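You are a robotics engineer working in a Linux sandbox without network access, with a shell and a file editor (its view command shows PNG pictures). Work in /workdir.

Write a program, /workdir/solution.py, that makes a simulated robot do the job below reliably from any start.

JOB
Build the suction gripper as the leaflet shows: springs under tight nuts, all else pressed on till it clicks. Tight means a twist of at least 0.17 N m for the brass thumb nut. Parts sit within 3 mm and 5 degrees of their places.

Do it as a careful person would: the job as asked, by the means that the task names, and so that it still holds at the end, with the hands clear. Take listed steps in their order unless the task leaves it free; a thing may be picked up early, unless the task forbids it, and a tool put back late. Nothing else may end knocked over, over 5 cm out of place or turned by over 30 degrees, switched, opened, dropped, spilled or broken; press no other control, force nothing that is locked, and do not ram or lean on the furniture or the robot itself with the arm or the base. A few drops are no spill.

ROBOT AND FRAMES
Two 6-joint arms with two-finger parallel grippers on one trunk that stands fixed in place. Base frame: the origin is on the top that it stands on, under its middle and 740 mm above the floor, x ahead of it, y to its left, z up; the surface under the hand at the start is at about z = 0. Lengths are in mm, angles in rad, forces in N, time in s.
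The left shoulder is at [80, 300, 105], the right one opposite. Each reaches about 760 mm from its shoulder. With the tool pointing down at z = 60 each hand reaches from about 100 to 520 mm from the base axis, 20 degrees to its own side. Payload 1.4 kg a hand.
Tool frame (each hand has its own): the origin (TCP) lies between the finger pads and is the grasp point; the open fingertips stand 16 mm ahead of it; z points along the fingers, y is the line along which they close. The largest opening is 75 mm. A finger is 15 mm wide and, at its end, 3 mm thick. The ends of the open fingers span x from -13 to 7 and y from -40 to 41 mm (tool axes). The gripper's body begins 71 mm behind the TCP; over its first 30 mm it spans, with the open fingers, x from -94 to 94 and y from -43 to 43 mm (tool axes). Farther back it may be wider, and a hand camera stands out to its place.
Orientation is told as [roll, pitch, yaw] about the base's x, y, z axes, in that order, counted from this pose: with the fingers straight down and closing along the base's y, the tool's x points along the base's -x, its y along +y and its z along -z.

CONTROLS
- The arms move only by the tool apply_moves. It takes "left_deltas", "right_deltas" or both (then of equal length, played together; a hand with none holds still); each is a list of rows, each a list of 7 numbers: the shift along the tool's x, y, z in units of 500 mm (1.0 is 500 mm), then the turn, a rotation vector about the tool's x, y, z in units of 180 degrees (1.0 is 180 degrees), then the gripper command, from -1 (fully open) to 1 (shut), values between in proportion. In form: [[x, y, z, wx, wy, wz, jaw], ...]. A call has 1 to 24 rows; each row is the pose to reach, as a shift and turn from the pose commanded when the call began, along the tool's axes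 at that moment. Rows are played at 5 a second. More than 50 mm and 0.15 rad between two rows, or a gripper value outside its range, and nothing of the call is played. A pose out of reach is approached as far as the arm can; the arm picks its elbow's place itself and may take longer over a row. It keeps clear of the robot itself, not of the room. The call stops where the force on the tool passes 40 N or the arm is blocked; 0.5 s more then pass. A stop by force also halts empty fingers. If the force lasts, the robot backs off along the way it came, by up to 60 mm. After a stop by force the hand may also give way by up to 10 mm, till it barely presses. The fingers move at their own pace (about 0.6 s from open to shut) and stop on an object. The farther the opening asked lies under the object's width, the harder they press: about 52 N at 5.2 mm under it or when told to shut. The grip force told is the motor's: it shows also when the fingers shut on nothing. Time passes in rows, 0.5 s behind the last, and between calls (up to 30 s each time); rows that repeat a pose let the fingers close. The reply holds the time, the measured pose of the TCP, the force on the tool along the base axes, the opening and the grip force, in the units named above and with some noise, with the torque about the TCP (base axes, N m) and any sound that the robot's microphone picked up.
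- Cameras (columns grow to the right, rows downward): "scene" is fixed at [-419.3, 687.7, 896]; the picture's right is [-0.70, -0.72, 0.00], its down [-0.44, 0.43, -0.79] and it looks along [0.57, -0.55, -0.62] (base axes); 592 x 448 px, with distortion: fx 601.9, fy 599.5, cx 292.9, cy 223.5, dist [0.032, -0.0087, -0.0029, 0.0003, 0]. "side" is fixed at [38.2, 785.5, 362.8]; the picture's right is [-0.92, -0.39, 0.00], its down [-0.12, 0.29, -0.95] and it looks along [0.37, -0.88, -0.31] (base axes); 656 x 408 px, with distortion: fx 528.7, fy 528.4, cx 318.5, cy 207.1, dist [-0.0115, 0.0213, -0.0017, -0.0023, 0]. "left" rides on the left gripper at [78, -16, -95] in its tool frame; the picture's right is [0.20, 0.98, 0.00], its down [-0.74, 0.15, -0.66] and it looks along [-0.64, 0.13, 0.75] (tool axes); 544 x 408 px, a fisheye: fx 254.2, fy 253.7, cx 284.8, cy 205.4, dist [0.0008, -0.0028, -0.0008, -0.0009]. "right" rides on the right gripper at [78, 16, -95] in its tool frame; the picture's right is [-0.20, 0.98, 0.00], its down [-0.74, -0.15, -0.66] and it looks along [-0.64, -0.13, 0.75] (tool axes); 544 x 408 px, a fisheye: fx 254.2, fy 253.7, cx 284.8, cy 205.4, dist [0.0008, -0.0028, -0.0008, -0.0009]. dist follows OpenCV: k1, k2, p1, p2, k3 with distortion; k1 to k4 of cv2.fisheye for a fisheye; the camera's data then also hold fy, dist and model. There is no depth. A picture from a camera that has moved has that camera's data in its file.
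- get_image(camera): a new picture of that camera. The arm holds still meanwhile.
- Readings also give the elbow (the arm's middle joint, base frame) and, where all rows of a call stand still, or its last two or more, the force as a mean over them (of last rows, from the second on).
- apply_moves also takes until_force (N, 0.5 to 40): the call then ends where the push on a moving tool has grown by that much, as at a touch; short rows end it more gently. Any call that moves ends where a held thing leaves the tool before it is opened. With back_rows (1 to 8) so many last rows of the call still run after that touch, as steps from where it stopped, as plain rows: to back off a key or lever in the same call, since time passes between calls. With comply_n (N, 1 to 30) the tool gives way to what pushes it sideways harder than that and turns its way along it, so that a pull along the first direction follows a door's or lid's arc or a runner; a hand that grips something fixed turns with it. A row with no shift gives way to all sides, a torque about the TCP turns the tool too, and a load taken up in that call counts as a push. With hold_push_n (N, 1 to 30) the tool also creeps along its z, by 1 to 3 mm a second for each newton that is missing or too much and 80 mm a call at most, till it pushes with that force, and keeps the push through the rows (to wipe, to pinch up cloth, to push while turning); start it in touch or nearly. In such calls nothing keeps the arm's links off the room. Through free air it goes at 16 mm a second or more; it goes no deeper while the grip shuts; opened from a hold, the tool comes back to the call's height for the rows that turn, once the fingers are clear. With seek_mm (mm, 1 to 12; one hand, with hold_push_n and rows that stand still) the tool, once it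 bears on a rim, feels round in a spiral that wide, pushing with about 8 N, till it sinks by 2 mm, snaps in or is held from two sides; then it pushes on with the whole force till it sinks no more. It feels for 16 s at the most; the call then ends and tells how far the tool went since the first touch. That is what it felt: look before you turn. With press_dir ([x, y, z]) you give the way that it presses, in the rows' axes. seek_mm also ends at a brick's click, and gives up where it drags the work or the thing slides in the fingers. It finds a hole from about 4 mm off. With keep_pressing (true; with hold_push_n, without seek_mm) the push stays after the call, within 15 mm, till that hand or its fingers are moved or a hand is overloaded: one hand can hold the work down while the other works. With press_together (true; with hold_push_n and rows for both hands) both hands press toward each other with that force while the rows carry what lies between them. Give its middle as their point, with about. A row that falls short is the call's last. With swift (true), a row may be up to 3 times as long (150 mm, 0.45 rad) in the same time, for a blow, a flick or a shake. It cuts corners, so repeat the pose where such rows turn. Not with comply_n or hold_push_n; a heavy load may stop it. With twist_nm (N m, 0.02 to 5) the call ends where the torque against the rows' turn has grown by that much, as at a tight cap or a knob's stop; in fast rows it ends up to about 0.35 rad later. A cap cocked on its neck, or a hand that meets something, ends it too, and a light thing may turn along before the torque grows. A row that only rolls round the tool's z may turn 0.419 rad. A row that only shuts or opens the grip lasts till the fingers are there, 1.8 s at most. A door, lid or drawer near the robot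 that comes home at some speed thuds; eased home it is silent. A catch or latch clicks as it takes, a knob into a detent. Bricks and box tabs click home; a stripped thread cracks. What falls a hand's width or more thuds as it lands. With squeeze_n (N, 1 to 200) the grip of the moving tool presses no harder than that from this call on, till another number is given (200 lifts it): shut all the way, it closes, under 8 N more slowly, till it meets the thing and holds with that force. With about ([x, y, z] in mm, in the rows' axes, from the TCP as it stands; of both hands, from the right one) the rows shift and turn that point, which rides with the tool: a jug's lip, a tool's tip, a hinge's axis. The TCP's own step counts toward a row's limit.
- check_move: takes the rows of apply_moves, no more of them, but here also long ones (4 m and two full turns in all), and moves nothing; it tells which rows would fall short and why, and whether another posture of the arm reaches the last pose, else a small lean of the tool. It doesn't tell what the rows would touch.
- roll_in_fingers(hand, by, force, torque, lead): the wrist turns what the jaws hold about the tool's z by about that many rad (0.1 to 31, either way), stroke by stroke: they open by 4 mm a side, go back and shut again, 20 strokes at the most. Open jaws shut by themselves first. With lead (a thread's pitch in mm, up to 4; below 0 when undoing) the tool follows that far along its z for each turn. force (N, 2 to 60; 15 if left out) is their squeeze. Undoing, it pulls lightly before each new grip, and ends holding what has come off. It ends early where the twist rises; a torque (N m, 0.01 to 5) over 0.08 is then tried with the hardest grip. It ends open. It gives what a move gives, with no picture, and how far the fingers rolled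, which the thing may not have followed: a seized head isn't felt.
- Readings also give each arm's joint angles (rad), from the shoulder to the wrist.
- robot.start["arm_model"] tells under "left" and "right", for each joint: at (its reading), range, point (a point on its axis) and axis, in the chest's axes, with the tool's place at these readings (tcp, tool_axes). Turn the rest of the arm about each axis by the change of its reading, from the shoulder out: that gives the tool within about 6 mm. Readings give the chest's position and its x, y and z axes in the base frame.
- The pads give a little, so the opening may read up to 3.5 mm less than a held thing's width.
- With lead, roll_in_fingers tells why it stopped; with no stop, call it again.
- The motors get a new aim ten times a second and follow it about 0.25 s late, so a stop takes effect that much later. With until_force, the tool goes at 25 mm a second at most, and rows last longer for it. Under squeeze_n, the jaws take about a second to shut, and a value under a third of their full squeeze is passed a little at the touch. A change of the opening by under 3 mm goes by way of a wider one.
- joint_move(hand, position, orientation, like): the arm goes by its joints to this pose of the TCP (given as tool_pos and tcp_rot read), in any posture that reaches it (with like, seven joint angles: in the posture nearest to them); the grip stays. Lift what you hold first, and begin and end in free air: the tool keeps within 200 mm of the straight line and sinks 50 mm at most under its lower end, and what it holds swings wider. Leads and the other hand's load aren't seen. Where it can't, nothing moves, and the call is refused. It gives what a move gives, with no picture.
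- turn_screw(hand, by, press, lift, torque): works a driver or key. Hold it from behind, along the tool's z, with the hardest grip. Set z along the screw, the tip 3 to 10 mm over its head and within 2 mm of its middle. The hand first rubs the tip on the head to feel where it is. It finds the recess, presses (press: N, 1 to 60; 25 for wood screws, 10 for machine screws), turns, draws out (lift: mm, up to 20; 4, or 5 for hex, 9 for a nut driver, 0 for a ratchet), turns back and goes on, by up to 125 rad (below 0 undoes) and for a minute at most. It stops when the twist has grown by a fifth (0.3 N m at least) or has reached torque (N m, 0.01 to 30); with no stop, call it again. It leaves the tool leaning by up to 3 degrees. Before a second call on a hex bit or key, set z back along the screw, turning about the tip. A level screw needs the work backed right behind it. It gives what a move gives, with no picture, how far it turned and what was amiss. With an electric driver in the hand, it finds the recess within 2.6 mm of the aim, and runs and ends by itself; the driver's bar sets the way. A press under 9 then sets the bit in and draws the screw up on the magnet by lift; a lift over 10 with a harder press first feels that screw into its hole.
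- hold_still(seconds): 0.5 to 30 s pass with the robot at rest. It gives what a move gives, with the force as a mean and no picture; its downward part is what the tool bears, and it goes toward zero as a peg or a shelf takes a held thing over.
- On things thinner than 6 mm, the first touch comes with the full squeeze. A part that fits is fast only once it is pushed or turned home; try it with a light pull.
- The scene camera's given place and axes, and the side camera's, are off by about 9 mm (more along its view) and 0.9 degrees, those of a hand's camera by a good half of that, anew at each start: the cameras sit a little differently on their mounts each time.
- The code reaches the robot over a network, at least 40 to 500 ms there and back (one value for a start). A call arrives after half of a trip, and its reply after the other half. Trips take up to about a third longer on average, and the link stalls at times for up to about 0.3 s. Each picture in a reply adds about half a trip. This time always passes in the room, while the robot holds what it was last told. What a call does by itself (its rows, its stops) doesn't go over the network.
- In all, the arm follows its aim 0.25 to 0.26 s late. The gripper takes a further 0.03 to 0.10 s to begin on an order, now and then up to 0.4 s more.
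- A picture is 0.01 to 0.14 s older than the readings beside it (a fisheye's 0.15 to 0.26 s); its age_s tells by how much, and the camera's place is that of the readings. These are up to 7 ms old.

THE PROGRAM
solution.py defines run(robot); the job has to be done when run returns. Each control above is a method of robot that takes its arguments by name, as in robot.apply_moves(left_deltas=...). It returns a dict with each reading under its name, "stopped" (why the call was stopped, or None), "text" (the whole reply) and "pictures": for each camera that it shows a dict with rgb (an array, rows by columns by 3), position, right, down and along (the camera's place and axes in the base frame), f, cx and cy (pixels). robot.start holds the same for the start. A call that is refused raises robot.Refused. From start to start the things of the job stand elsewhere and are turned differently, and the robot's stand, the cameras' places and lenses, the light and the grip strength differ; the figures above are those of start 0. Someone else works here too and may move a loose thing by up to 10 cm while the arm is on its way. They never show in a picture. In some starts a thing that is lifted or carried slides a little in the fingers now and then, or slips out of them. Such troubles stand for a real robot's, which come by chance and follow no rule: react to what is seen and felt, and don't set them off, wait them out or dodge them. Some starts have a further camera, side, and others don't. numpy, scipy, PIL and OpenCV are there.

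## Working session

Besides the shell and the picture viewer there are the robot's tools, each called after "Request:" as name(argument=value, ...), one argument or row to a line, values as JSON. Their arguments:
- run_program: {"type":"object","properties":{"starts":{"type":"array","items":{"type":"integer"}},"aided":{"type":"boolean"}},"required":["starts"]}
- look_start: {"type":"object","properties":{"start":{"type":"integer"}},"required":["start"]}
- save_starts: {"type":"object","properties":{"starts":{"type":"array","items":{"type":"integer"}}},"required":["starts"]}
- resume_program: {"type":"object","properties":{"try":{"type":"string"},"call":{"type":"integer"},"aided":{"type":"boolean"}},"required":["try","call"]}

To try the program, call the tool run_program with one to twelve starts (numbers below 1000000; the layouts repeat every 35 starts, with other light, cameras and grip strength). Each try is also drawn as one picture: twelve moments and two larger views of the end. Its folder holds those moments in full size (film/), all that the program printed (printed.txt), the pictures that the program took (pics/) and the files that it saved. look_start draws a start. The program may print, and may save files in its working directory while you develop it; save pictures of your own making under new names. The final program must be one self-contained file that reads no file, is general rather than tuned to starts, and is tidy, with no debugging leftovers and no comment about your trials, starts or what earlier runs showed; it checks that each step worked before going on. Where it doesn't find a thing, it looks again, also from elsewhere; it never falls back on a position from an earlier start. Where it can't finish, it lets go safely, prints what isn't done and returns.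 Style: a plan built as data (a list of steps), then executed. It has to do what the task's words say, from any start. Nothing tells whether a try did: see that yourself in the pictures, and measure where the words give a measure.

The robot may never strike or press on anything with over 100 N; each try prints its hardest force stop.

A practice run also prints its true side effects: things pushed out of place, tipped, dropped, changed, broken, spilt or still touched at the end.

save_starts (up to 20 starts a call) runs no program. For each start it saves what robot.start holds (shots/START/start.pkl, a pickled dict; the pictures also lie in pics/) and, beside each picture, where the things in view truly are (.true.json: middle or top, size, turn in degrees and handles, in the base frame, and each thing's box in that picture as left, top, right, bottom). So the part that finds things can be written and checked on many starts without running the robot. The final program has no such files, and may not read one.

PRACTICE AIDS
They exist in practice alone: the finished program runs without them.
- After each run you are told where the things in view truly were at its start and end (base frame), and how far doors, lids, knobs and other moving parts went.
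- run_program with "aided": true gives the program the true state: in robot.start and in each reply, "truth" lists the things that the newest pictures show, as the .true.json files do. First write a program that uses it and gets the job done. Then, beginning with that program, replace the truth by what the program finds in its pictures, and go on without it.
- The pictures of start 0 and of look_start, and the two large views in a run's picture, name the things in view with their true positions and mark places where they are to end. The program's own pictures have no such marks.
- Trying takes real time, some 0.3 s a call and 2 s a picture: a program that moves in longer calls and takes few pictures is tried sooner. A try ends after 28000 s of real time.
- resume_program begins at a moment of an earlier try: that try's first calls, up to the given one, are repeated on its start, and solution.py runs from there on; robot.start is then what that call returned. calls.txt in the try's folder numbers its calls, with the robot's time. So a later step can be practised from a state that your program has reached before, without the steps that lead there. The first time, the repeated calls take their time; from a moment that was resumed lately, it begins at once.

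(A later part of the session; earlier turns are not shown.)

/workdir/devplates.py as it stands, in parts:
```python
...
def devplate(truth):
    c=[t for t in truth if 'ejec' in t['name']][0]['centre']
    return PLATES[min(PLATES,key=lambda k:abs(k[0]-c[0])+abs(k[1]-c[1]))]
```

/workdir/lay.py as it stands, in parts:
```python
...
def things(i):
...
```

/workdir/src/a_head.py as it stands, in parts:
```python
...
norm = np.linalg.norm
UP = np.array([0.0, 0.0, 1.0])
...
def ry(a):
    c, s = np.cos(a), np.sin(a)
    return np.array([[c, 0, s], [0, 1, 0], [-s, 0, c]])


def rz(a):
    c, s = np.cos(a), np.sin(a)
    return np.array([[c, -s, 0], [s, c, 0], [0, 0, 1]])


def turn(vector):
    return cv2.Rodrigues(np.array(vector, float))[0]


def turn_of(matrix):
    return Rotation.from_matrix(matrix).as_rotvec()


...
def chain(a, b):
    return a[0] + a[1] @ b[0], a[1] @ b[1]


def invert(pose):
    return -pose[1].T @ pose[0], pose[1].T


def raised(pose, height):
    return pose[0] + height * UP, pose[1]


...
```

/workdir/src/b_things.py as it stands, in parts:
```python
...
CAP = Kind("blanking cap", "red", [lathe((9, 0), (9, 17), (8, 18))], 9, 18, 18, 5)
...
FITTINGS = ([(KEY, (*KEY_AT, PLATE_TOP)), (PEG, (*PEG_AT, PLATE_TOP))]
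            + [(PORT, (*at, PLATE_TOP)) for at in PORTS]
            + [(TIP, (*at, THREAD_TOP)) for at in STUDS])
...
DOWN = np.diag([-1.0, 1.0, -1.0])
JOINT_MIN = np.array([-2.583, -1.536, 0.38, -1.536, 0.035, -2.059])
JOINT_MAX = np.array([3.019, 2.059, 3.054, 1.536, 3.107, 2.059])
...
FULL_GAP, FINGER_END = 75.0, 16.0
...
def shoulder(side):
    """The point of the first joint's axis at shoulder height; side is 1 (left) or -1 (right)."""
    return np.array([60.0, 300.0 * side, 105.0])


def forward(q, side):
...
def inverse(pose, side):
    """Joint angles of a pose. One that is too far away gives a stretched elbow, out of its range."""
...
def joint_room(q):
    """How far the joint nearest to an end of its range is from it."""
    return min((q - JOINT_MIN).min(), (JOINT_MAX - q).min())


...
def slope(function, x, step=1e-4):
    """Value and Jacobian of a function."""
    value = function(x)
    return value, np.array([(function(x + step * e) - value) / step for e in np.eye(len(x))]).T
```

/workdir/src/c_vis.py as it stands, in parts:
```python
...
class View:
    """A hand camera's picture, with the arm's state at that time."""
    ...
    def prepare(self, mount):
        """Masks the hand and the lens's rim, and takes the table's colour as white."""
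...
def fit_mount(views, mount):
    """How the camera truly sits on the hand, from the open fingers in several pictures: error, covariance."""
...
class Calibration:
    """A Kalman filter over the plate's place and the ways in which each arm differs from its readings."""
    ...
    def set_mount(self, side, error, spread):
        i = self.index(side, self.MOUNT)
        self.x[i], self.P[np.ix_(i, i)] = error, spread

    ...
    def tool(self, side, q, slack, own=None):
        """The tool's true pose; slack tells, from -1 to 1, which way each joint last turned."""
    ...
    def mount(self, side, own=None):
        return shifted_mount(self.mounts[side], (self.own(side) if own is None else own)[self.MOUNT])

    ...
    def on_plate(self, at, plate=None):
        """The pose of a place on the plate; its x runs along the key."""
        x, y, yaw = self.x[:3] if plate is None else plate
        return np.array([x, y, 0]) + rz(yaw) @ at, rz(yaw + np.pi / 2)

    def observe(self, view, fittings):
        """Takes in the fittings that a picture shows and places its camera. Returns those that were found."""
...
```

View /workdir/start0/pics/000_scene.png

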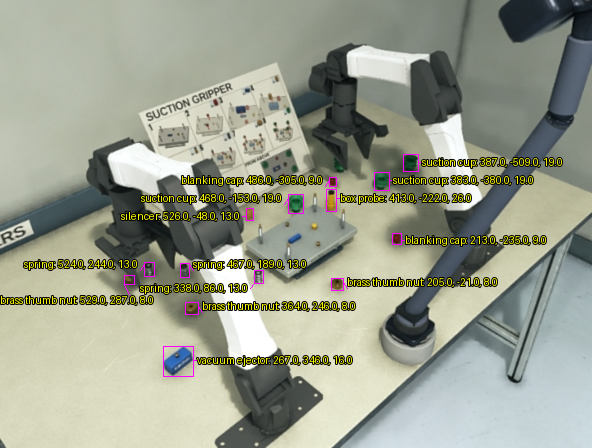

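View /workdir/v/a.png

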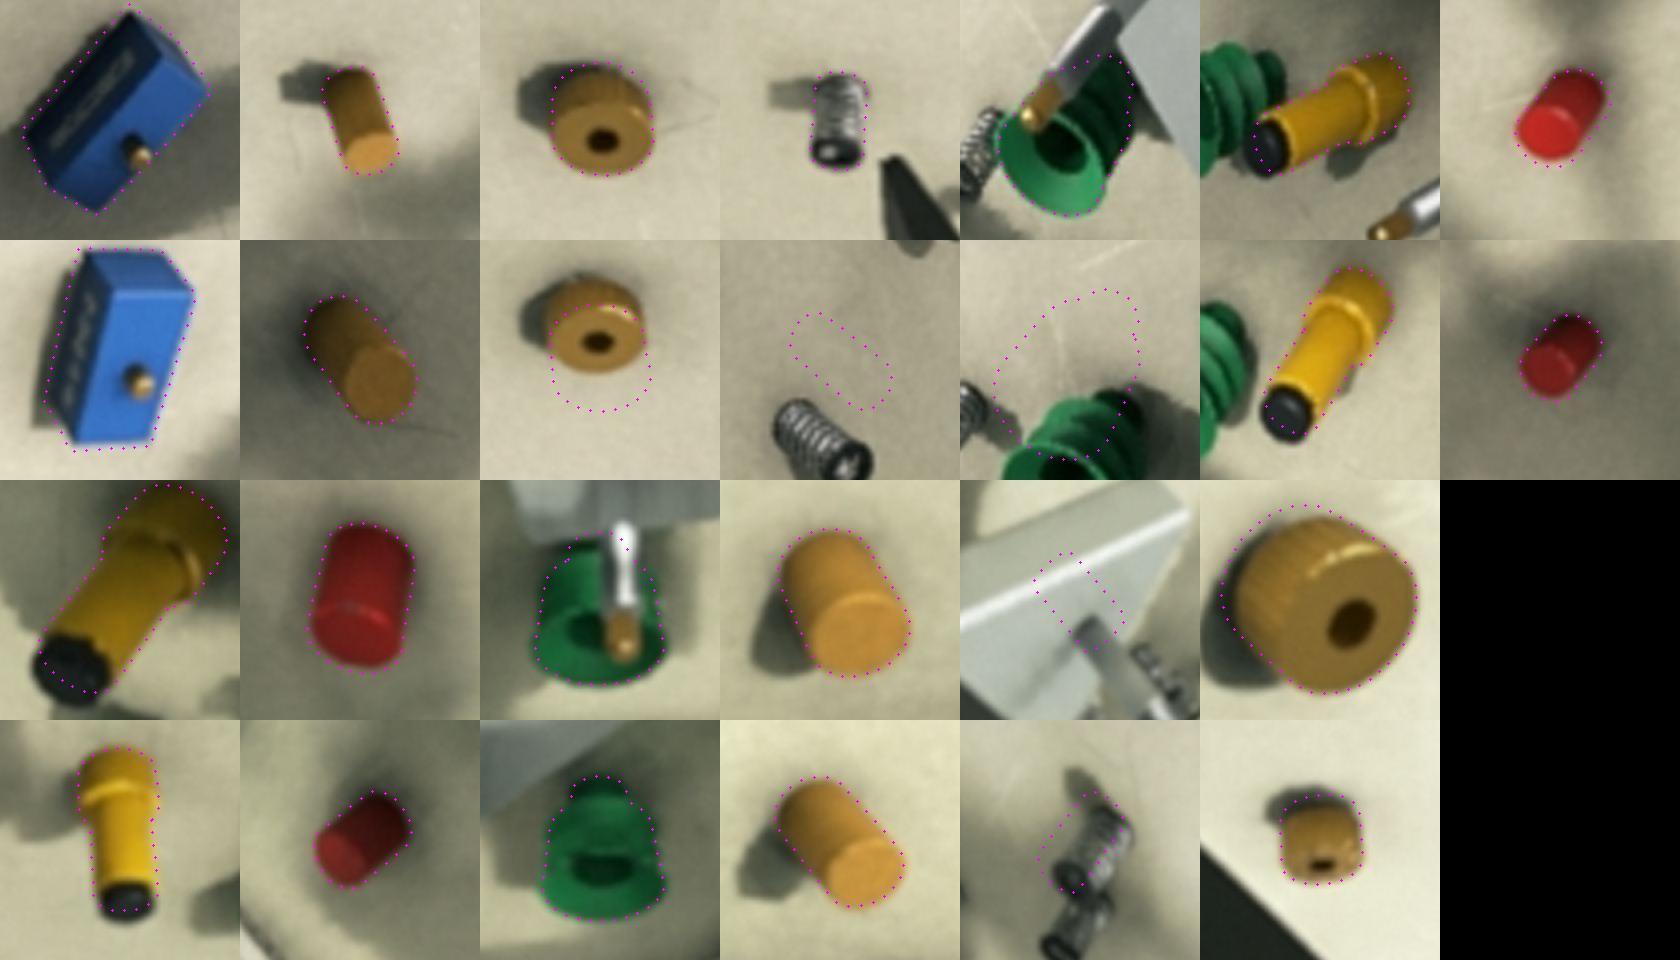

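```bash
cd /workdir; cat > solution.py <<'E'
def run(robot):
    print("Nothing is done yet.")
E
cat lay.py devplates.py mont.py; python3 -c "
import lay
for t in lay.things(0): print(t)
"; ls pics start0 start0/pics; head -c 1500 runs/005_start0/printed.txt
```

```text
import json,glob,pickle,numpy as np,cv2
def things(i):
    out={}
    for f in glob.glob(f'shots/{i}/pics/*.true.json'):
        d=json.load(open(f))
        for t in d['things']:
            out[(t['name'],tuple(t.get('centre',t.get('top',[0]))))]=t
        extra=[k for k in d if k not in('things','time_s')]
        if extra: print(extra)
    return list(out.values())
if __name__=='__main__':
    col={'spring':(0,0,0),'vacuum ejector':(255,0,0),'silencer':(0,140,255),'box probe':(0,220,220),'blanking cap':(0,0,255),'brass thumb nut':(30,90,130),'suction cup':(0,160,0)}
    im=np.full((800,1400,3),255,np.uint8)
    for i in range(35):
        T=things(i)
        P=np.array([t['centre'][:2] for t in T]); D=np.linalg.norm(P[:,None]-P[None],axis=2)+np.eye(len(P))*1e3
        s=pickle.load(open(f'shots/{i}/start.pkl','rb'))
        print(i,len(T),set(t['name'] for t in T)-set(col),'mind',D.min().round(),[t['yaw'] for t in T if 'ejec' in t['name']],max(t['tilt'] for t in T),list(s['pictures']),s['left_tool_pos'],s['pictures']['left']['f'],s['pictures']['left']['cx'],s['pictures']['left']['cy'],s['pictures']['left']['rgb'].shape, s['chest position'])
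        for t in T:
            x,y,z=t['centre']; cv2.circle(im,(int(700-y),int(750-x)),5,col.get(t['name'],(255,0,255)),-1)
    for x in range(0,701,100): cv2.line(im,(0,750-x),(1400,750-x),(200,200,200)); cv2.putText(im,str(x),(0,750-x),0,.5,(0,0,0))
    for y in range(-600,601,100): cv2.line(im,(700-y,0),(700-y,800),(200,200,200)); cv2.putText(im,str(y),(700-y,790),0,.5,(0,0,0))
    cv2.imwrite('v/a.png',im)
PLATES={(267, 346): (340, -50), (320, 276): (340, -50), (400, 302): (340, -50), (439, 155): (340, 50), (507, -246): (340, -250), (439, -8): (290, 0), (300, 405): (340, 50), (217, 140): (290, -100), (451, -221): (340, -250), (185, 418): (340, 50), (384, 25): (340, -150), (272, 550): (340, 150), (462, 134): (340, -50), (419, 7): (290, -50), (212, 128): (290, 0), (270, 161): (290, -100), (462, 41): (340, 50), (447, 21): (340, -100), (420, 236): (340, 50), (549, 56): (340, 50), (299, 386): (340, 50), (569, 367): (340, 50), (275, 336): (290, 0), (461, -252): (340, -150), (460, 45): (340, -150), (203, -169): (340, -150), (133, 170): (340, 50), (515, -28): (340, -250), (446, 39): (340, -50), (457, -114): (340, -150), (468, 234): (340, -100), (349, -29): (290, 100), (508, 32): (340, -50), (503, -188): (340, -50), (467, -12): (340, -150)}
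def devplate(truth):
    c=[t for t in truth if 'ejec' in t['name']][0]['centre']
    return PLATES[min(PLATES,key=lambda k:abs(k[0]-c[0])+abs(k[1]-c[1]))]
import sys,cv2,numpy as np,os
def montage(ims,cols,out='v/a.png',labels=None):
    h=max(i.shape[0] for i in ims); w=max(i.shape[1] for i in ims)
    rows=(len(ims)+cols-1)//cols
    M=np.zeros((rows*h,cols*w,3),np.uint8)
    for k,i in enumerate(ims):
        if i.ndim==2: i=np.dstack([i]*3)
        i=np.ascontiguousarray(i)
        if labels: cv2.putText(i,str(labels[k]),(2,12),0,.45,(255,0,255),1)
        M[k//cols*h:k//cols*h+i.shape[0],k%cols*w:k%cols*w+i.shape[1]]=i
    cv2.imwrite(out,M)
if __name__=='__main__':
    cols=int(sys.argv[1]); sc=float(sys.argv[2]); fs=sys.argv[3:]
    crop=None
    if ',' in fs[0]: crop=[int(x) for x in fs.pop(0).split(',')]
    ims=[cv2.imread(f) for f in fs]
    if crop: ims=[i[crop[1]:crop[3],crop[0]:crop[2]] for i in ims]
    montage([cv2.resize(i,None,fx=sc,fy=sc,interpolation=cv2.INTER_CUBIC if sc>1 else cv2.INTER_AREA) for i in ims],cols,labels=[os.path.basename(f)[:-4] for f in fs])
{'name': 'spring', 'centre': [467.0, 189.0, 13.0], 'size': [17.0, 16.0, 26.0], 'yaw': 146.0, 'tilt': 0, 'foot_top_z': [0.0, 26.0], 'box': [151, 149, 177, 178]}
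{'name': 'spring', 'centre': [338.0, 86.0, 13.0], 'size': [17.0, 16.0, 26.0], 'yaw': 8.0, 'tilt': 0, 'foot_top_z': [0.0, 26.0], 'box': [49, 13, 95, 57]}
{'name': 'spring', 'centre': [472.0, 150.0, 13.0], 'size': [17.0, 16.0, 26.0], 'yaw': 6.0, 'tilt': 0, 'foot_top_z': [0.0, 26.0], 'box': [119, 148, 144, 177]}
{'name': 'spring', 'centre': [524.0, 244.0, 13.0], 'size': [17.0, 16.0, 26.0], 'yaw': 174.0, 'tilt': 0, 'foot_top_z': [0.0, 26.0], 'box': [204, 199, 223, 226]}
{'name': 'vacuum ejector', 'centre': [267.0, 346.0, 16.0], 'size': [50.0, 24.0, 32.0], 'yaw': -85.0, 'tilt': 0, 'foot_top_z': [0.0, 32.0], 'box': [347, -43, 448, 21]}
{'name': 'silencer', 'centre': [526.0, -48.0, 13.0], 'size': [18.0, 18.0, 26.0], 'yaw': 155.0, 'tilt': 0, 'foot_top_z': [0.0, 26.0], 'box': [25, 165, 43, 187]}
{'name': 'box probe', 'centre': [413.0, -222.0, 26.0], 'size': [24.0, 24.0, 52.0], 'yaw': 116.0, 'tilt': 0, 'foot_top_z': [0.0, 52.0]}
{'name': 'blanking cap', 'centre': [213.0, -235.0, 9.0], 'size': [18.0, 18.0, 18.0], 'yaw': -144.0, 'tilt': 0, 'foot_top_z': [0.0, 18.0]}
{'name': 'blanking cap', 'centre': [486.0, -305.0, 9.0], 'size': [18.0, 18.0, 18.0], 'yaw': -180.0, 'tilt': 0, 'foot_top_z': [0.0, 18.0]}
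{'name': 'brass thumb nut', 'centre': [364.0, 246.0, 8.0], 'size': [25.0, 25.0, 16.0], 'yaw': -115.0, 'tilt': 0, 'foot_top_z': [0.0, 16.0], 'box': [212, 49, 251, 85]}
{'name': 'suction cup', 'centre': [468.0, -153.0, 19.0], 'size': [36.0, 36.0, 37.0], 'yaw': -72.0, 'tilt': 0, 'foot_top_z': [0.0, 37.0]}
{'name': 'brass thumb nut', 'centre': [205.0, -21.0, 8.0], 'size': [25.0, 25.0, 16.0], 'yaw': 35.0, 'tilt': 0, 'foot_top_z': [0.0, 16.0]}
{'name': 'suction cup', 'centre': [383.0, -380.0, 19.0], 'size': [36.0, 36.0, 37.0], 'yaw': 17.0, 'tilt': 0, 'foot_top_z': [0.0, 37.0]}
{'name': 'brass thumb nut', 'centre': [294.0, 170.0, 8.0], 'size': [25.0, 25.0, 16.0], 'yaw': -174.0, 'tilt': 0, 'foot_top_z': [0.0, 16.0], 'box': [123, -46, 181, 2]}
{'name': 'suction cup', 'centre': [387.0, -509.0, 19.0], 'size': [36.0, 36.0, 37.0], 'yaw': -13.0, 'tilt': 0, 'foot_top_z': [0.0, 37.0]}
{'name': 'brass thumb nut', 'centre': [529.0, 287.0, 8.0], 'size': [25.0, 25.0, 16.0], 'yaw': 157.0, 'tilt': 0, 'foot_top_z': [0.0, 16.0], 'box': [239, 209, 263, 231]}
pics:

start0:
pics

start0/pics:
000_left.json
000_left.png
000_right.json
000_right.png
000_scene.json
000_scene.png
000_side.json
000_side.png
go5 0.7s r 1.6 p [ 399.7 -197.6  166.2] p-c [-0.3  2.4 -3.8] dq [ -3  31 -28  28 -18  10] F [1.5 0.  1.4] M [-0.01, 0.02, -0.01] gap 75.0 0.1  
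go5 0.8s r 3.6 p [ 530.4 -136.8  139.7] p-c [-9.6 -6.8 -0.3] dq [ -6 -24  28  22  -1 -12] F [-3.  -1.2 -1.3] M [-0.01, 0.04, 0.02] gap 75.0 0.1  
go3 0.6s r 5.1 p [539.9 -60.2 135.1] p-c [-0.1 -0.2  5.1] dq [  0 -18  14 -13   2 -10] F [-3.  -1.5 -1.2] M [0.01, -0.02, -0.01] gap 75.0 0.1  
go4 0.6s r 6.9 p [519.8 -99.6 215.5] p-c [-0.2  0.4 -4.5] dq [  6  10  -5  10  11 -10] F [1.3 0.9 2.1] M [0.01, 0.02, 0.01] gap 75.0 0.1  
go6 0.6s r 9.0 p [403.4 -96.2 184.1] p-c [  3.4   3.8 -15.9] dq [ -5  31  20 -22 -19  17] F [ 0.8 -0.9 -0.6] M [0.01, -0.05, -0.05] gap 75.0 0.1  
go5 0.6s r 11.0 p [309.4 -65.1 198.6] p-c [ 9.4  4.9 -1.4] dq [ -7  34 -38  -5  -6 -24] F [1.6 2.  0.6] M [0.01, -0.03, 0.02] gap 75.0 0.0  
go3 0.5s r 12.5 p [306.1 -66.9 157. ] p-c [6.1 3.1 7. ] dq [-12  -7 -21 -12 -16 -12] F [-0.7  0.1  0. ] M [0.0, -0.04, 0.03] gap 75.0 0.0  
go2 0.4s r 13.8 p [315.6 -67.5 124.2] p-c [-4.4  2.5  9.2] dq [  6  -7 -26  30 -16 -10] F [0.  0.9 0.3] M [0.01, 0.03, 0.0] gap 75.0 0.2  
go3 0.5s r 15.4 p [318.6  -9.  118. ] p-c [-1.4  1.   3. ] dq [  0 -26  29 -25 -12 -10] F [-1.9 -1.6 -0.6] M [0.03, 0.0, 0.01] gap 75.0 0.0  
go4 0.5s r 17.1 p [ 317.7 -127.2  111.7] p-c [-2.3  2.8 -3.3] dq [  5  24 -11  17  -9  16] F [1.7 1.1 0.6] M [0.01, 0.03, 0.0] gap 75.0 0.0  
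go6 0.7s r 19.3 p [ 329.5 -100.4  116. ] p-c [-0.5 -0.4  1. ] dq [ -6 -20  2
```

```bash
cd /workdir; cat > src/d_arm.py <<'E'
# ---------------------------------------------------------------- moving an arm

class Arm:
    """One arm. Its joints trail their aims by friction, so each aim is set ahead by that much."""
    LAG = {1: np.array([7, 18, 19, 18, 17, 15]) / 1000, -1: -np.array([6, 24, 20, 21, 17, 15]) / 1000}

    def __init__(self, robot, side, calibration):
        self.robot, self.side, self.calibration = robot, side, calibration
        self.name = "left" if side > 0 else "right"
        self.opening = FULL_GAP
        self.read(robot.start)
        self.aim = self.q.copy()

    def read(self, reply):
        self.reply = reply
        self.q = inverse(read_pose(reply, self.name), self.side)
        self.gap = reply[self.name + "_finger_gap"]
        self.force = np.array(reply[self.name + "_contact_force"])

    @property
    def slack(self):
        return np.clip((self.aim - self.q) / (0.65 * self.LAG[1]), -1, 1)

    @property
    def pose(self):
        return self.calibration.tool(self.side, self.q, self.slack)

    def joints(self, pose):
        return self.calibration.joints(self.side, pose, self.slack)

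    def play(self, aims, **options):
        """Sends joint aims as rows, with more rows between those that lie too far apart."""
        steps = [self.aim]
        for aim in aims:
            a, b = forward(steps[-1], self.side), forward(aim, self.side)
            count = int(max(norm(a[0] - b[0]) / 42, norm(turn_of(a[1].T @ b[1])) / 0.135)) + 1
            steps += list(np.linspace(steps[-1], aim, count + 1)[1:])
        for first in range(1, len(steps), 24):
            batch, back = steps[first:first + 24], invert(forward(self.aim, self.side))
            moves = [chain(back, forward(np.clip(aim, JOINT_MIN + 0.012, JOINT_MAX - 0.012), self.side)) for aim in batch]
            rows = [[*(p / 500).tolist(), *(turn_of(R) / np.pi).tolist(), 1 - 2 * self.opening / FULL_GAP] for p, R in moves]
            self.read(self.robot.apply_moves(**{self.name + "_deltas": rows}, **options))
            self.aim = np.clip(batch[-1], JOINT_MIN + 0.012, JOINT_MAX - 0.012)
            if self.reply["stopped"]:
                return False
        return True

    def follow(self, path, rest=1):
        """Goes through joint readings, one after the other."""
        aims, last, lag = [], self.q, self.aim - self.q
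        for q in path:
            moving = abs(q - last) > 0.0015
            ahead = np.where(q > last, self.LAG[1], self.LAG[-1])
            kept = abs(lag - ahead) < 0.35 * abs(ahead) * (abs(q - self.q).max() < 0.15)
            lag = np.where(moving & ~kept, ahead, lag)
            last = np.where(moving, q, last)
            aims.append(last + lag)
        return self.play(aims + aims[-1:] * rest)

    def glide(self, pose, step=25.0, rest=1):
        """Moves the tool along a straight line."""
        p, R = self.pose
        swing = turn_of(pose[1] @ R.T)
        count = int(max(norm(pose[0] - p) / step, norm(swing) / 0.11)) + 1
        shares = np.arange(1, count + 1) / count
        return self.follow([self.joints((p + s * (pose[0] - p), turn(s * swing) @ R)) for s in shares], rest)

    def swing(self, q, rest=1):
        """Moves straight in joint space."""
        a, b = forward(self.q, self.side), forward(q, self.side)
        count = int(max(norm(a[0] - b[0]) / 33, norm(turn_of(a[1].T @ b[1])) / 0.11, abs(q - self.q).max() / 0.12)) + 1
        return self.follow(np.linspace(self.q, q, count + 1)[1:], rest)

    def settle(self, pose, point, within=0.4, height_weight=0.3):
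        """Nudges few joints at a time until a point of the tool's frame is where that pose would put it."""
        lags = {way: lag.copy() for way, lag in self.LAG.items()}
        known = {way: np.zeros(6, bool) for way in lags}
        moved = np.ones(6, bool)
        weights = np.array([1, 1, height_weight, 18, 18, 12])

        def error(q):
            p, R = self.calibration.tool(self.side, q, self.slack)
            return np.r_[p + R @ point - pose[0] - pose[1] @ point, turn_of(R @ pose[1].T)] * weights

        for attempt in range(9):
            for way in lags:
                fresh = moved & ((self.aim - self.q) / self.LAG[way] > 0.4)
                lags[way][fresh], known[way][fresh] = (self.aim - self.q)[fresh], True
            miss, J = slope(error, self.q)
            if attempt == 8 or (norm(miss[:3]) < within * (1 + 0.1 * attempt) and norm(miss[3:]) < within + 0.15):
                return norm(miss[:2])
            choices = []
            for chosen in map(np.array, product((False, True), repeat=6)):
                if chosen.any():
                    step = np.zeros(6)
                    step[chosen] = -np.linalg.solve(J[:, chosen].T @ J[:, chosen] + 100 * np.eye(chosen.sum()), J[:, chosen].T @ miss)
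                    doubt = np.where(np.where(step > 0, known[1], known[-1]), 0.05, 0.13) * self.LAG[1] * chosen
                    choices.append((norm(miss + J @ step) ** 2 + norm(J * doubt) ** 2, step))
            step = min(choices, key=lambda choice: choice[0])[1]
            before = self.q
            aim = np.where(step == 0, before + 0.7 * (self.aim - before), before + step + np.where(step > 0, lags[1], lags[-1]))
            self.play([aim, aim])
            moved = step != 0

    def set_opening(self, opening, rows=2, **options):
        self.opening = opening
        self.play([self.aim] * rows, **options)

    def look(self):
        picture = self.robot.get_image(camera=self.name)["pictures"][self.name]
        return View(picture, self.side, self.q, self.slack, self.gap)


def read_pose(reply, name):
    return np.array(reply[name + "_tool_pos"]), Rotation.from_euler("xyz", reply[name + "_tcp_rot"]).as_matrix() @ DOWN


def read_mount(reply, name):
    """Where a hand's camera is said to sit, in the tool's frame."""
    picture = reply["pictures"][name]
    axes = Rotation.from_matrix(np.array([picture["right"], picture["down"], picture["along"]]).T).as_matrix()
    return chain(invert(read_pose(reply, name)), (np.array(picture["position"]), axes))


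E
cat > devhead.py <<'E'
import signal, time, pickle, sys, traceback
np.set_printoptions(precision=2,suppress=True,linewidth=220)
OUT=None
def say(*a):
    global OUT
    if OUT is None: OUT=open('out.txt','w')
    print(*a,file=OUT,flush=True)
class Watchdog(BaseException): pass
def _alarm(*a): raise Watchdog()
def watchdog(n):
    try: signal.signal(signal.SIGALRM,_alarm); signal.alarm(n)
    except Exception as e: say('no watchdog',e)
_read=Arm.read
def _r(s,r):
    _read(s,r)
    s.extra=[l for l in r['text'].split('\n') if not l.startswith(('t:','left_','right_','chest','left joints','right joints'))]
Arm.read=_r
def show(s,tag=''):
    r=s.reply
    say('  ',tag,s.name[0],r['t'],'p',s.pose[0].round(1),'lag',((s.aim-s.q)*1000).round().astype(int),'F',s.force,'M',r[s.name+'_moment'],'gap',s.gap,r[s.name+'_finger_force'],r['stopped'] or '',s.extra or '')
_play=Arm.play
MOVES=[]
def _p(s,aims,**o):
    ok=_play(s,aims,**o); show(s,sys._getframe(1).f_code.co_name[:6]+str(len(aims))); MOVES.append(dict(side=s.side,aim=s.aim,q=s.q,F=s.force,M=s.reply[s.name+'_moment'],t=s.reply['t'])); return ok
Arm.play=_p
E
cat > e1.py <<'E'
VIEWS=[]
def heading(side,p): return np.arctan2(p[1]-300*side,p[0]-60)
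def attitude(side,p,lean,spin=0): return rz(heading(side,p))@ry(-lean)@rz(spin)@DOWN
def easy(arm,p,spin=0):
    for lean in np.arange(0,1.2,.05):
        pose=(np.array(p,float),attitude(arm.side,p,lean,spin))
        if joint_room(arm.joints(pose))>.06: break
    return pose
def look(arm,fit=FITTINGS,tag=''):
    r=arm.robot.get_image(camera=arm.name); v=View(r['pictures'][arm.name],arm.side,arm.q,arm.slack,arm.gap); v.truth=r.get('truth')
    if fit is not None:
        v.prepare(arm.calibration.mount(arm.side)); b=arm.pose[0]; f=arm.calibration.observe(v,fit); say('look',len(VIEWS),tag,len(f),arm.pose[0]-b)
    VIEWS.append(dict(pic=r['pictures'][arm.name],side=arm.side,q=arm.q,slack=arm.slack,gap=arm.gap,truth=v.truth,tag=tag,camera=v.camera,mount=v.mount))
    return v
def near(v,name,p):
    c=[t for t in v.truth if t['name']==name]
    return min(c,key=lambda t:norm(np.array(t['centre'])-p)) if c else None
def setup(robot,sides):
    cal=Calibration({1:read_mount(robot.start,'left'),-1:read_mount(robot.start,'right')})
    cal.x[:2]=devplate(robot.start['truth']); cal.x[1]+=.7; cal.P[:3,:3]=np.diag([.01,.01,1e-8])
    arms={s:Arm(robot,s,cal) for s in (1,-1)}
    for s in sides:
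        a=arms[s]; vs=[]; P=np.r_[cal.x[:2],0]; u=P-shoulder(s); u[2]=0; u/=norm(u); w=np.cross(UP,u)
        a.swing(a.joints(easy(a,a.pose[0]*[1,1,0]+[0,0,170])))
        for du,dw,z,sp in((60,0,200,0),(90,-50,160,.5),(0,-50,160,-.6),(-40,30,160,.7),(60,50,160,-.6),(20,0,150,0)):
            a.swing(a.joints(easy(a,P+du*u+dw*w+z*UP,sp)),2); vs.append(look(a,None))
        cal.set_mount(s,*fit_mount(vs,cal.mounts[s]))
        for v in vs+vs[:2]:
            v.prepare(cal.mount(s)); say(len(cal.observe(v,FITTINGS)))
        look(a)
        if len(sides)>1: a.swing(a.joints(easy(a,(330,330*s,170))))
    return cal,arms
def jac(arm,q,point):
    R0=forward(q,arm.side)[1]
    def f(x):
        p,R=forward(x,arm.side); return np.r_[(p+R@point)/1000,turn_of(R@R0.T)]
    return slope(f,q)[1]
KP=np.array([80,80,80,10,10,10.])
def pick(a,kind,xy,R,squeeze=200):
    g=(np.array([*xy,kind.pinch+16.])-np.r_[(R[:,2]*10)[:2],0],R)
    a.opening=kind.width+22
    a.swing(a.joints(easy(a,a.pose[0]*[1,1,0]+[0,0,160])))
    a.swing(a.joints(easy(a,(*xy,150))))
    a.glide(raised(g,kind.height+15)); a.settle(raised(g,kind.height+15),np.array([0,0,10.]),.6); look(a,tag='hover '+kind.name)
    a.glide(g,12); a.settle(g,np.array([0,0,10.]),.5,.6); look(a,tag='around '+kind.name)
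    a.set_opening(0,6,squeeze_n=squeeze); held=chain(invert(a.pose),(np.array([*xy,0.]),np.eye(3))); held[0][1]=0; say('held',held[0])
    a.glide(raised(g,50)); v=look(a,tag='lifted '+kind.name); say(near(v,kind.name,a.pose[0]),chain(a.pose,held)[0]+UP*kind.height/2)
    a.glide(easy(a,(*xy,160)))
    return held
def run(robot):
    watchdog(900)
    try: main(robot)
    except BaseException: say(traceback.format_exc())
    finally: pickle.dump(VIEWS,open('views.pkl','wb')); pickle.dump(MOVES,open('moves.pkl','wb'))
E
cat > e1m.py <<'E'
def main(robot):
    cal,arms=setup(robot,[-1]); a=arms[-1]
    xy=(213,-235); R=attitude(-1,xy,0.1)
    held=pick(a,CAP,xy,R)
    seat=cal.on_plate((-50,0,50))[0]; dy=heading(-1,seat)-heading(-1,xy)
    goal=chain((seat,rz(dy)),invert(held))
    a.swing(a.joints(easy(a,(*seat[:2],160))))
    a.glide(raised(goal,25)); a.settle(raised(goal,25),held[0]); v=look(a,tag='over'); say(near(v,CAP.name,a.pose[0]),chain(a.pose,held)[0])
    a.glide(raised(goal,11),6); say(a.settle(raised(goal,11),held[0])); v=look(a,tag='over2'); say(near(v,CAP.name,a.pose[0]),chain(a.pose,held)[0])
    for z in(7,4,1,-2):
        a.glide(raised(goal,z),6); say(chain(a.pose,held)[0]-seat)
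    v=look(a,[],tag='on'); say(near(v,CAP.name,a.pose[0]))
    for F in (1,2,3,4,6,8,10,13,16,20,24,28):
        q=a.joints(goal); J=jac(a,q,held[0]); aim=q+J.T@[0,0,-F,0,0,0]/KP
        a.play([aim]*3); say(F,chain(a.pose,held)[0]-seat,'tau',J[:3].T@a.force)
        if a.force[2]>28 or a.reply['stopped']: break
    v=look(a,[],tag='pressed'); say(near(v,CAP.name,a.pose[0]))
    a.play([a.q]*2); a.set_opening(34,4); a.glide(raised(goal,40)); v=look(a,[],tag='left'); say(near(v,CAP.name,a.pose[0]))
    # probing of special calls
    a.set_opening(0,4)
    spot=cal.on_plate((-30,-45,50+16+8))[0]; a.glide((spot+UP*40,goal[1])); a.glide((spot,goal[1]))
    a.play([a.aim]*10,hold_push_n=10); a.play([a.aim]*3); a.play([a.aim]*10,hold_push_n=20,keep_pressing=True); a.play([a.aim]*3)
    a.glide((spot+UP*40,goal[1])); 
    p,R=forward(a.q,-1); p=p+UP*10
    t=time.time(); a.read(robot.joint_move(hand='right',position=p.tolist(),orientation=Rotation.from_matrix(R@DOWN).as_euler('xyz').tolist(),like=a.reply['right_joint angles'])); a.aim=inverse((p,R),-1); show(a,'joint_move %.1f'%(time.time()-t))
    a.play([a.aim]*2)
    a.follow([a.q+.03]); a.follow([a.q-.03]); a.follow([a.q+.03]); a.follow([a.q-.03])
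E
cat > mk.sh <<'E'
cat src/a_head.py src/b_things.py src/c_vis.py src/d_arm.py devplates.py devhead.py "$@" > solution.py; python3 -m py_compile solution.py
E
sh mk.sh e1.py e1m.py
```

```text
(no output)
```

Request:
run_program(
  starts=[0],
  aided=true,
)

```text
start 0: the program ran to its end; ended at 136 s after 91 calls; force stops 0; side effects: none; picture: runs/007_start0/film.png
truly, at the start (base frame, mm): spring middle [467.0, 189.0, 13.0], turned 146.0 degrees; spring middle [338.0, 86.0, 13.0], turned 8.0 degrees; spring middle [472.0, 150.0, 13.0], turned 6.0 degrees; spring middle [524.0, 244.0, 13.0], turned 174.0 degrees; vacuum ejector middle [267.0, 346.0, 16.0], turned -85.0 degrees; silencer middle [526.0, -48.0, 13.0], turned 155.0 degrees; box probe middle [413.0, -222.0, 26.0], turned 116.0 degrees; blanking cap middle [213.0, -235.0, 9.0], turned -144.0 degrees; blanking cap middle [486.0, -305.0, 9.0], turned -180.0 degrees; brass thumb nut middle [364.0, 246.0, 8.0], turned -115.0 degrees; suction cup middle [468.0, -153.0, 19.0], turned -72.0 degrees; brass thumb nut middle [205.0, -21.0, 8.0], turned 35.0 degrees; suction cup middle [383.0, -380.0, 19.0], turned 17.0 degrees; brass thumb nut middle [294.0, 170.0, 8.0], turned -174.0 degrees; suction cup middle [387.0, -509.0, 19.0], turned -13.0 degrees; brass thumb nut middle [529.0, 287.0, 8.0], turned 157.0 degrees
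truly, at the end (base frame, mm): spring middle [467.0, 189.0, 13.0], turned 146.0 degrees; spring middle [338.0, 86.0, 13.0], turned 8.0 degrees; spring middle [472.0, 150.0, 13.0], turned 6.0 degrees; spring middle [524.0, 244.0, 13.0], turned 174.0 degrees; vacuum ejector middle [267.0, 346.0, 16.0], turned -85.0 degrees; silencer middle [526.0, -48.0, 13.0], turned 155.0 degrees; box probe middle [413.0, -222.0, 26.0], turned 116.0 degrees; blanking cap middle [213.0, -235.0, 9.0], turned -144.0 degrees; blanking cap middle [486.0, -305.0, 9.0], turned -180.0 degrees; brass thumb nut middle [364.0, 246.0, 8.0], turned -115.0 degrees; suction cup middle [468.0, -153.0, 19.0], turned -72.0 degrees; brass thumb nut middle [205.0, -21.0, 8.0], turned 35.0 degrees; suction cup middle [383.0, -380.0, 19.0], turned 17.0 degrees; brass thumb nut middle [294.0, 170.0, 8.0], turned -174.0 degrees; suction cup middle [387.0, -509.0, 19.0], turned -13.0 degrees; brass thumb nut middle [529.0, 287.0, 8.0], turned 157.0 degrees
```

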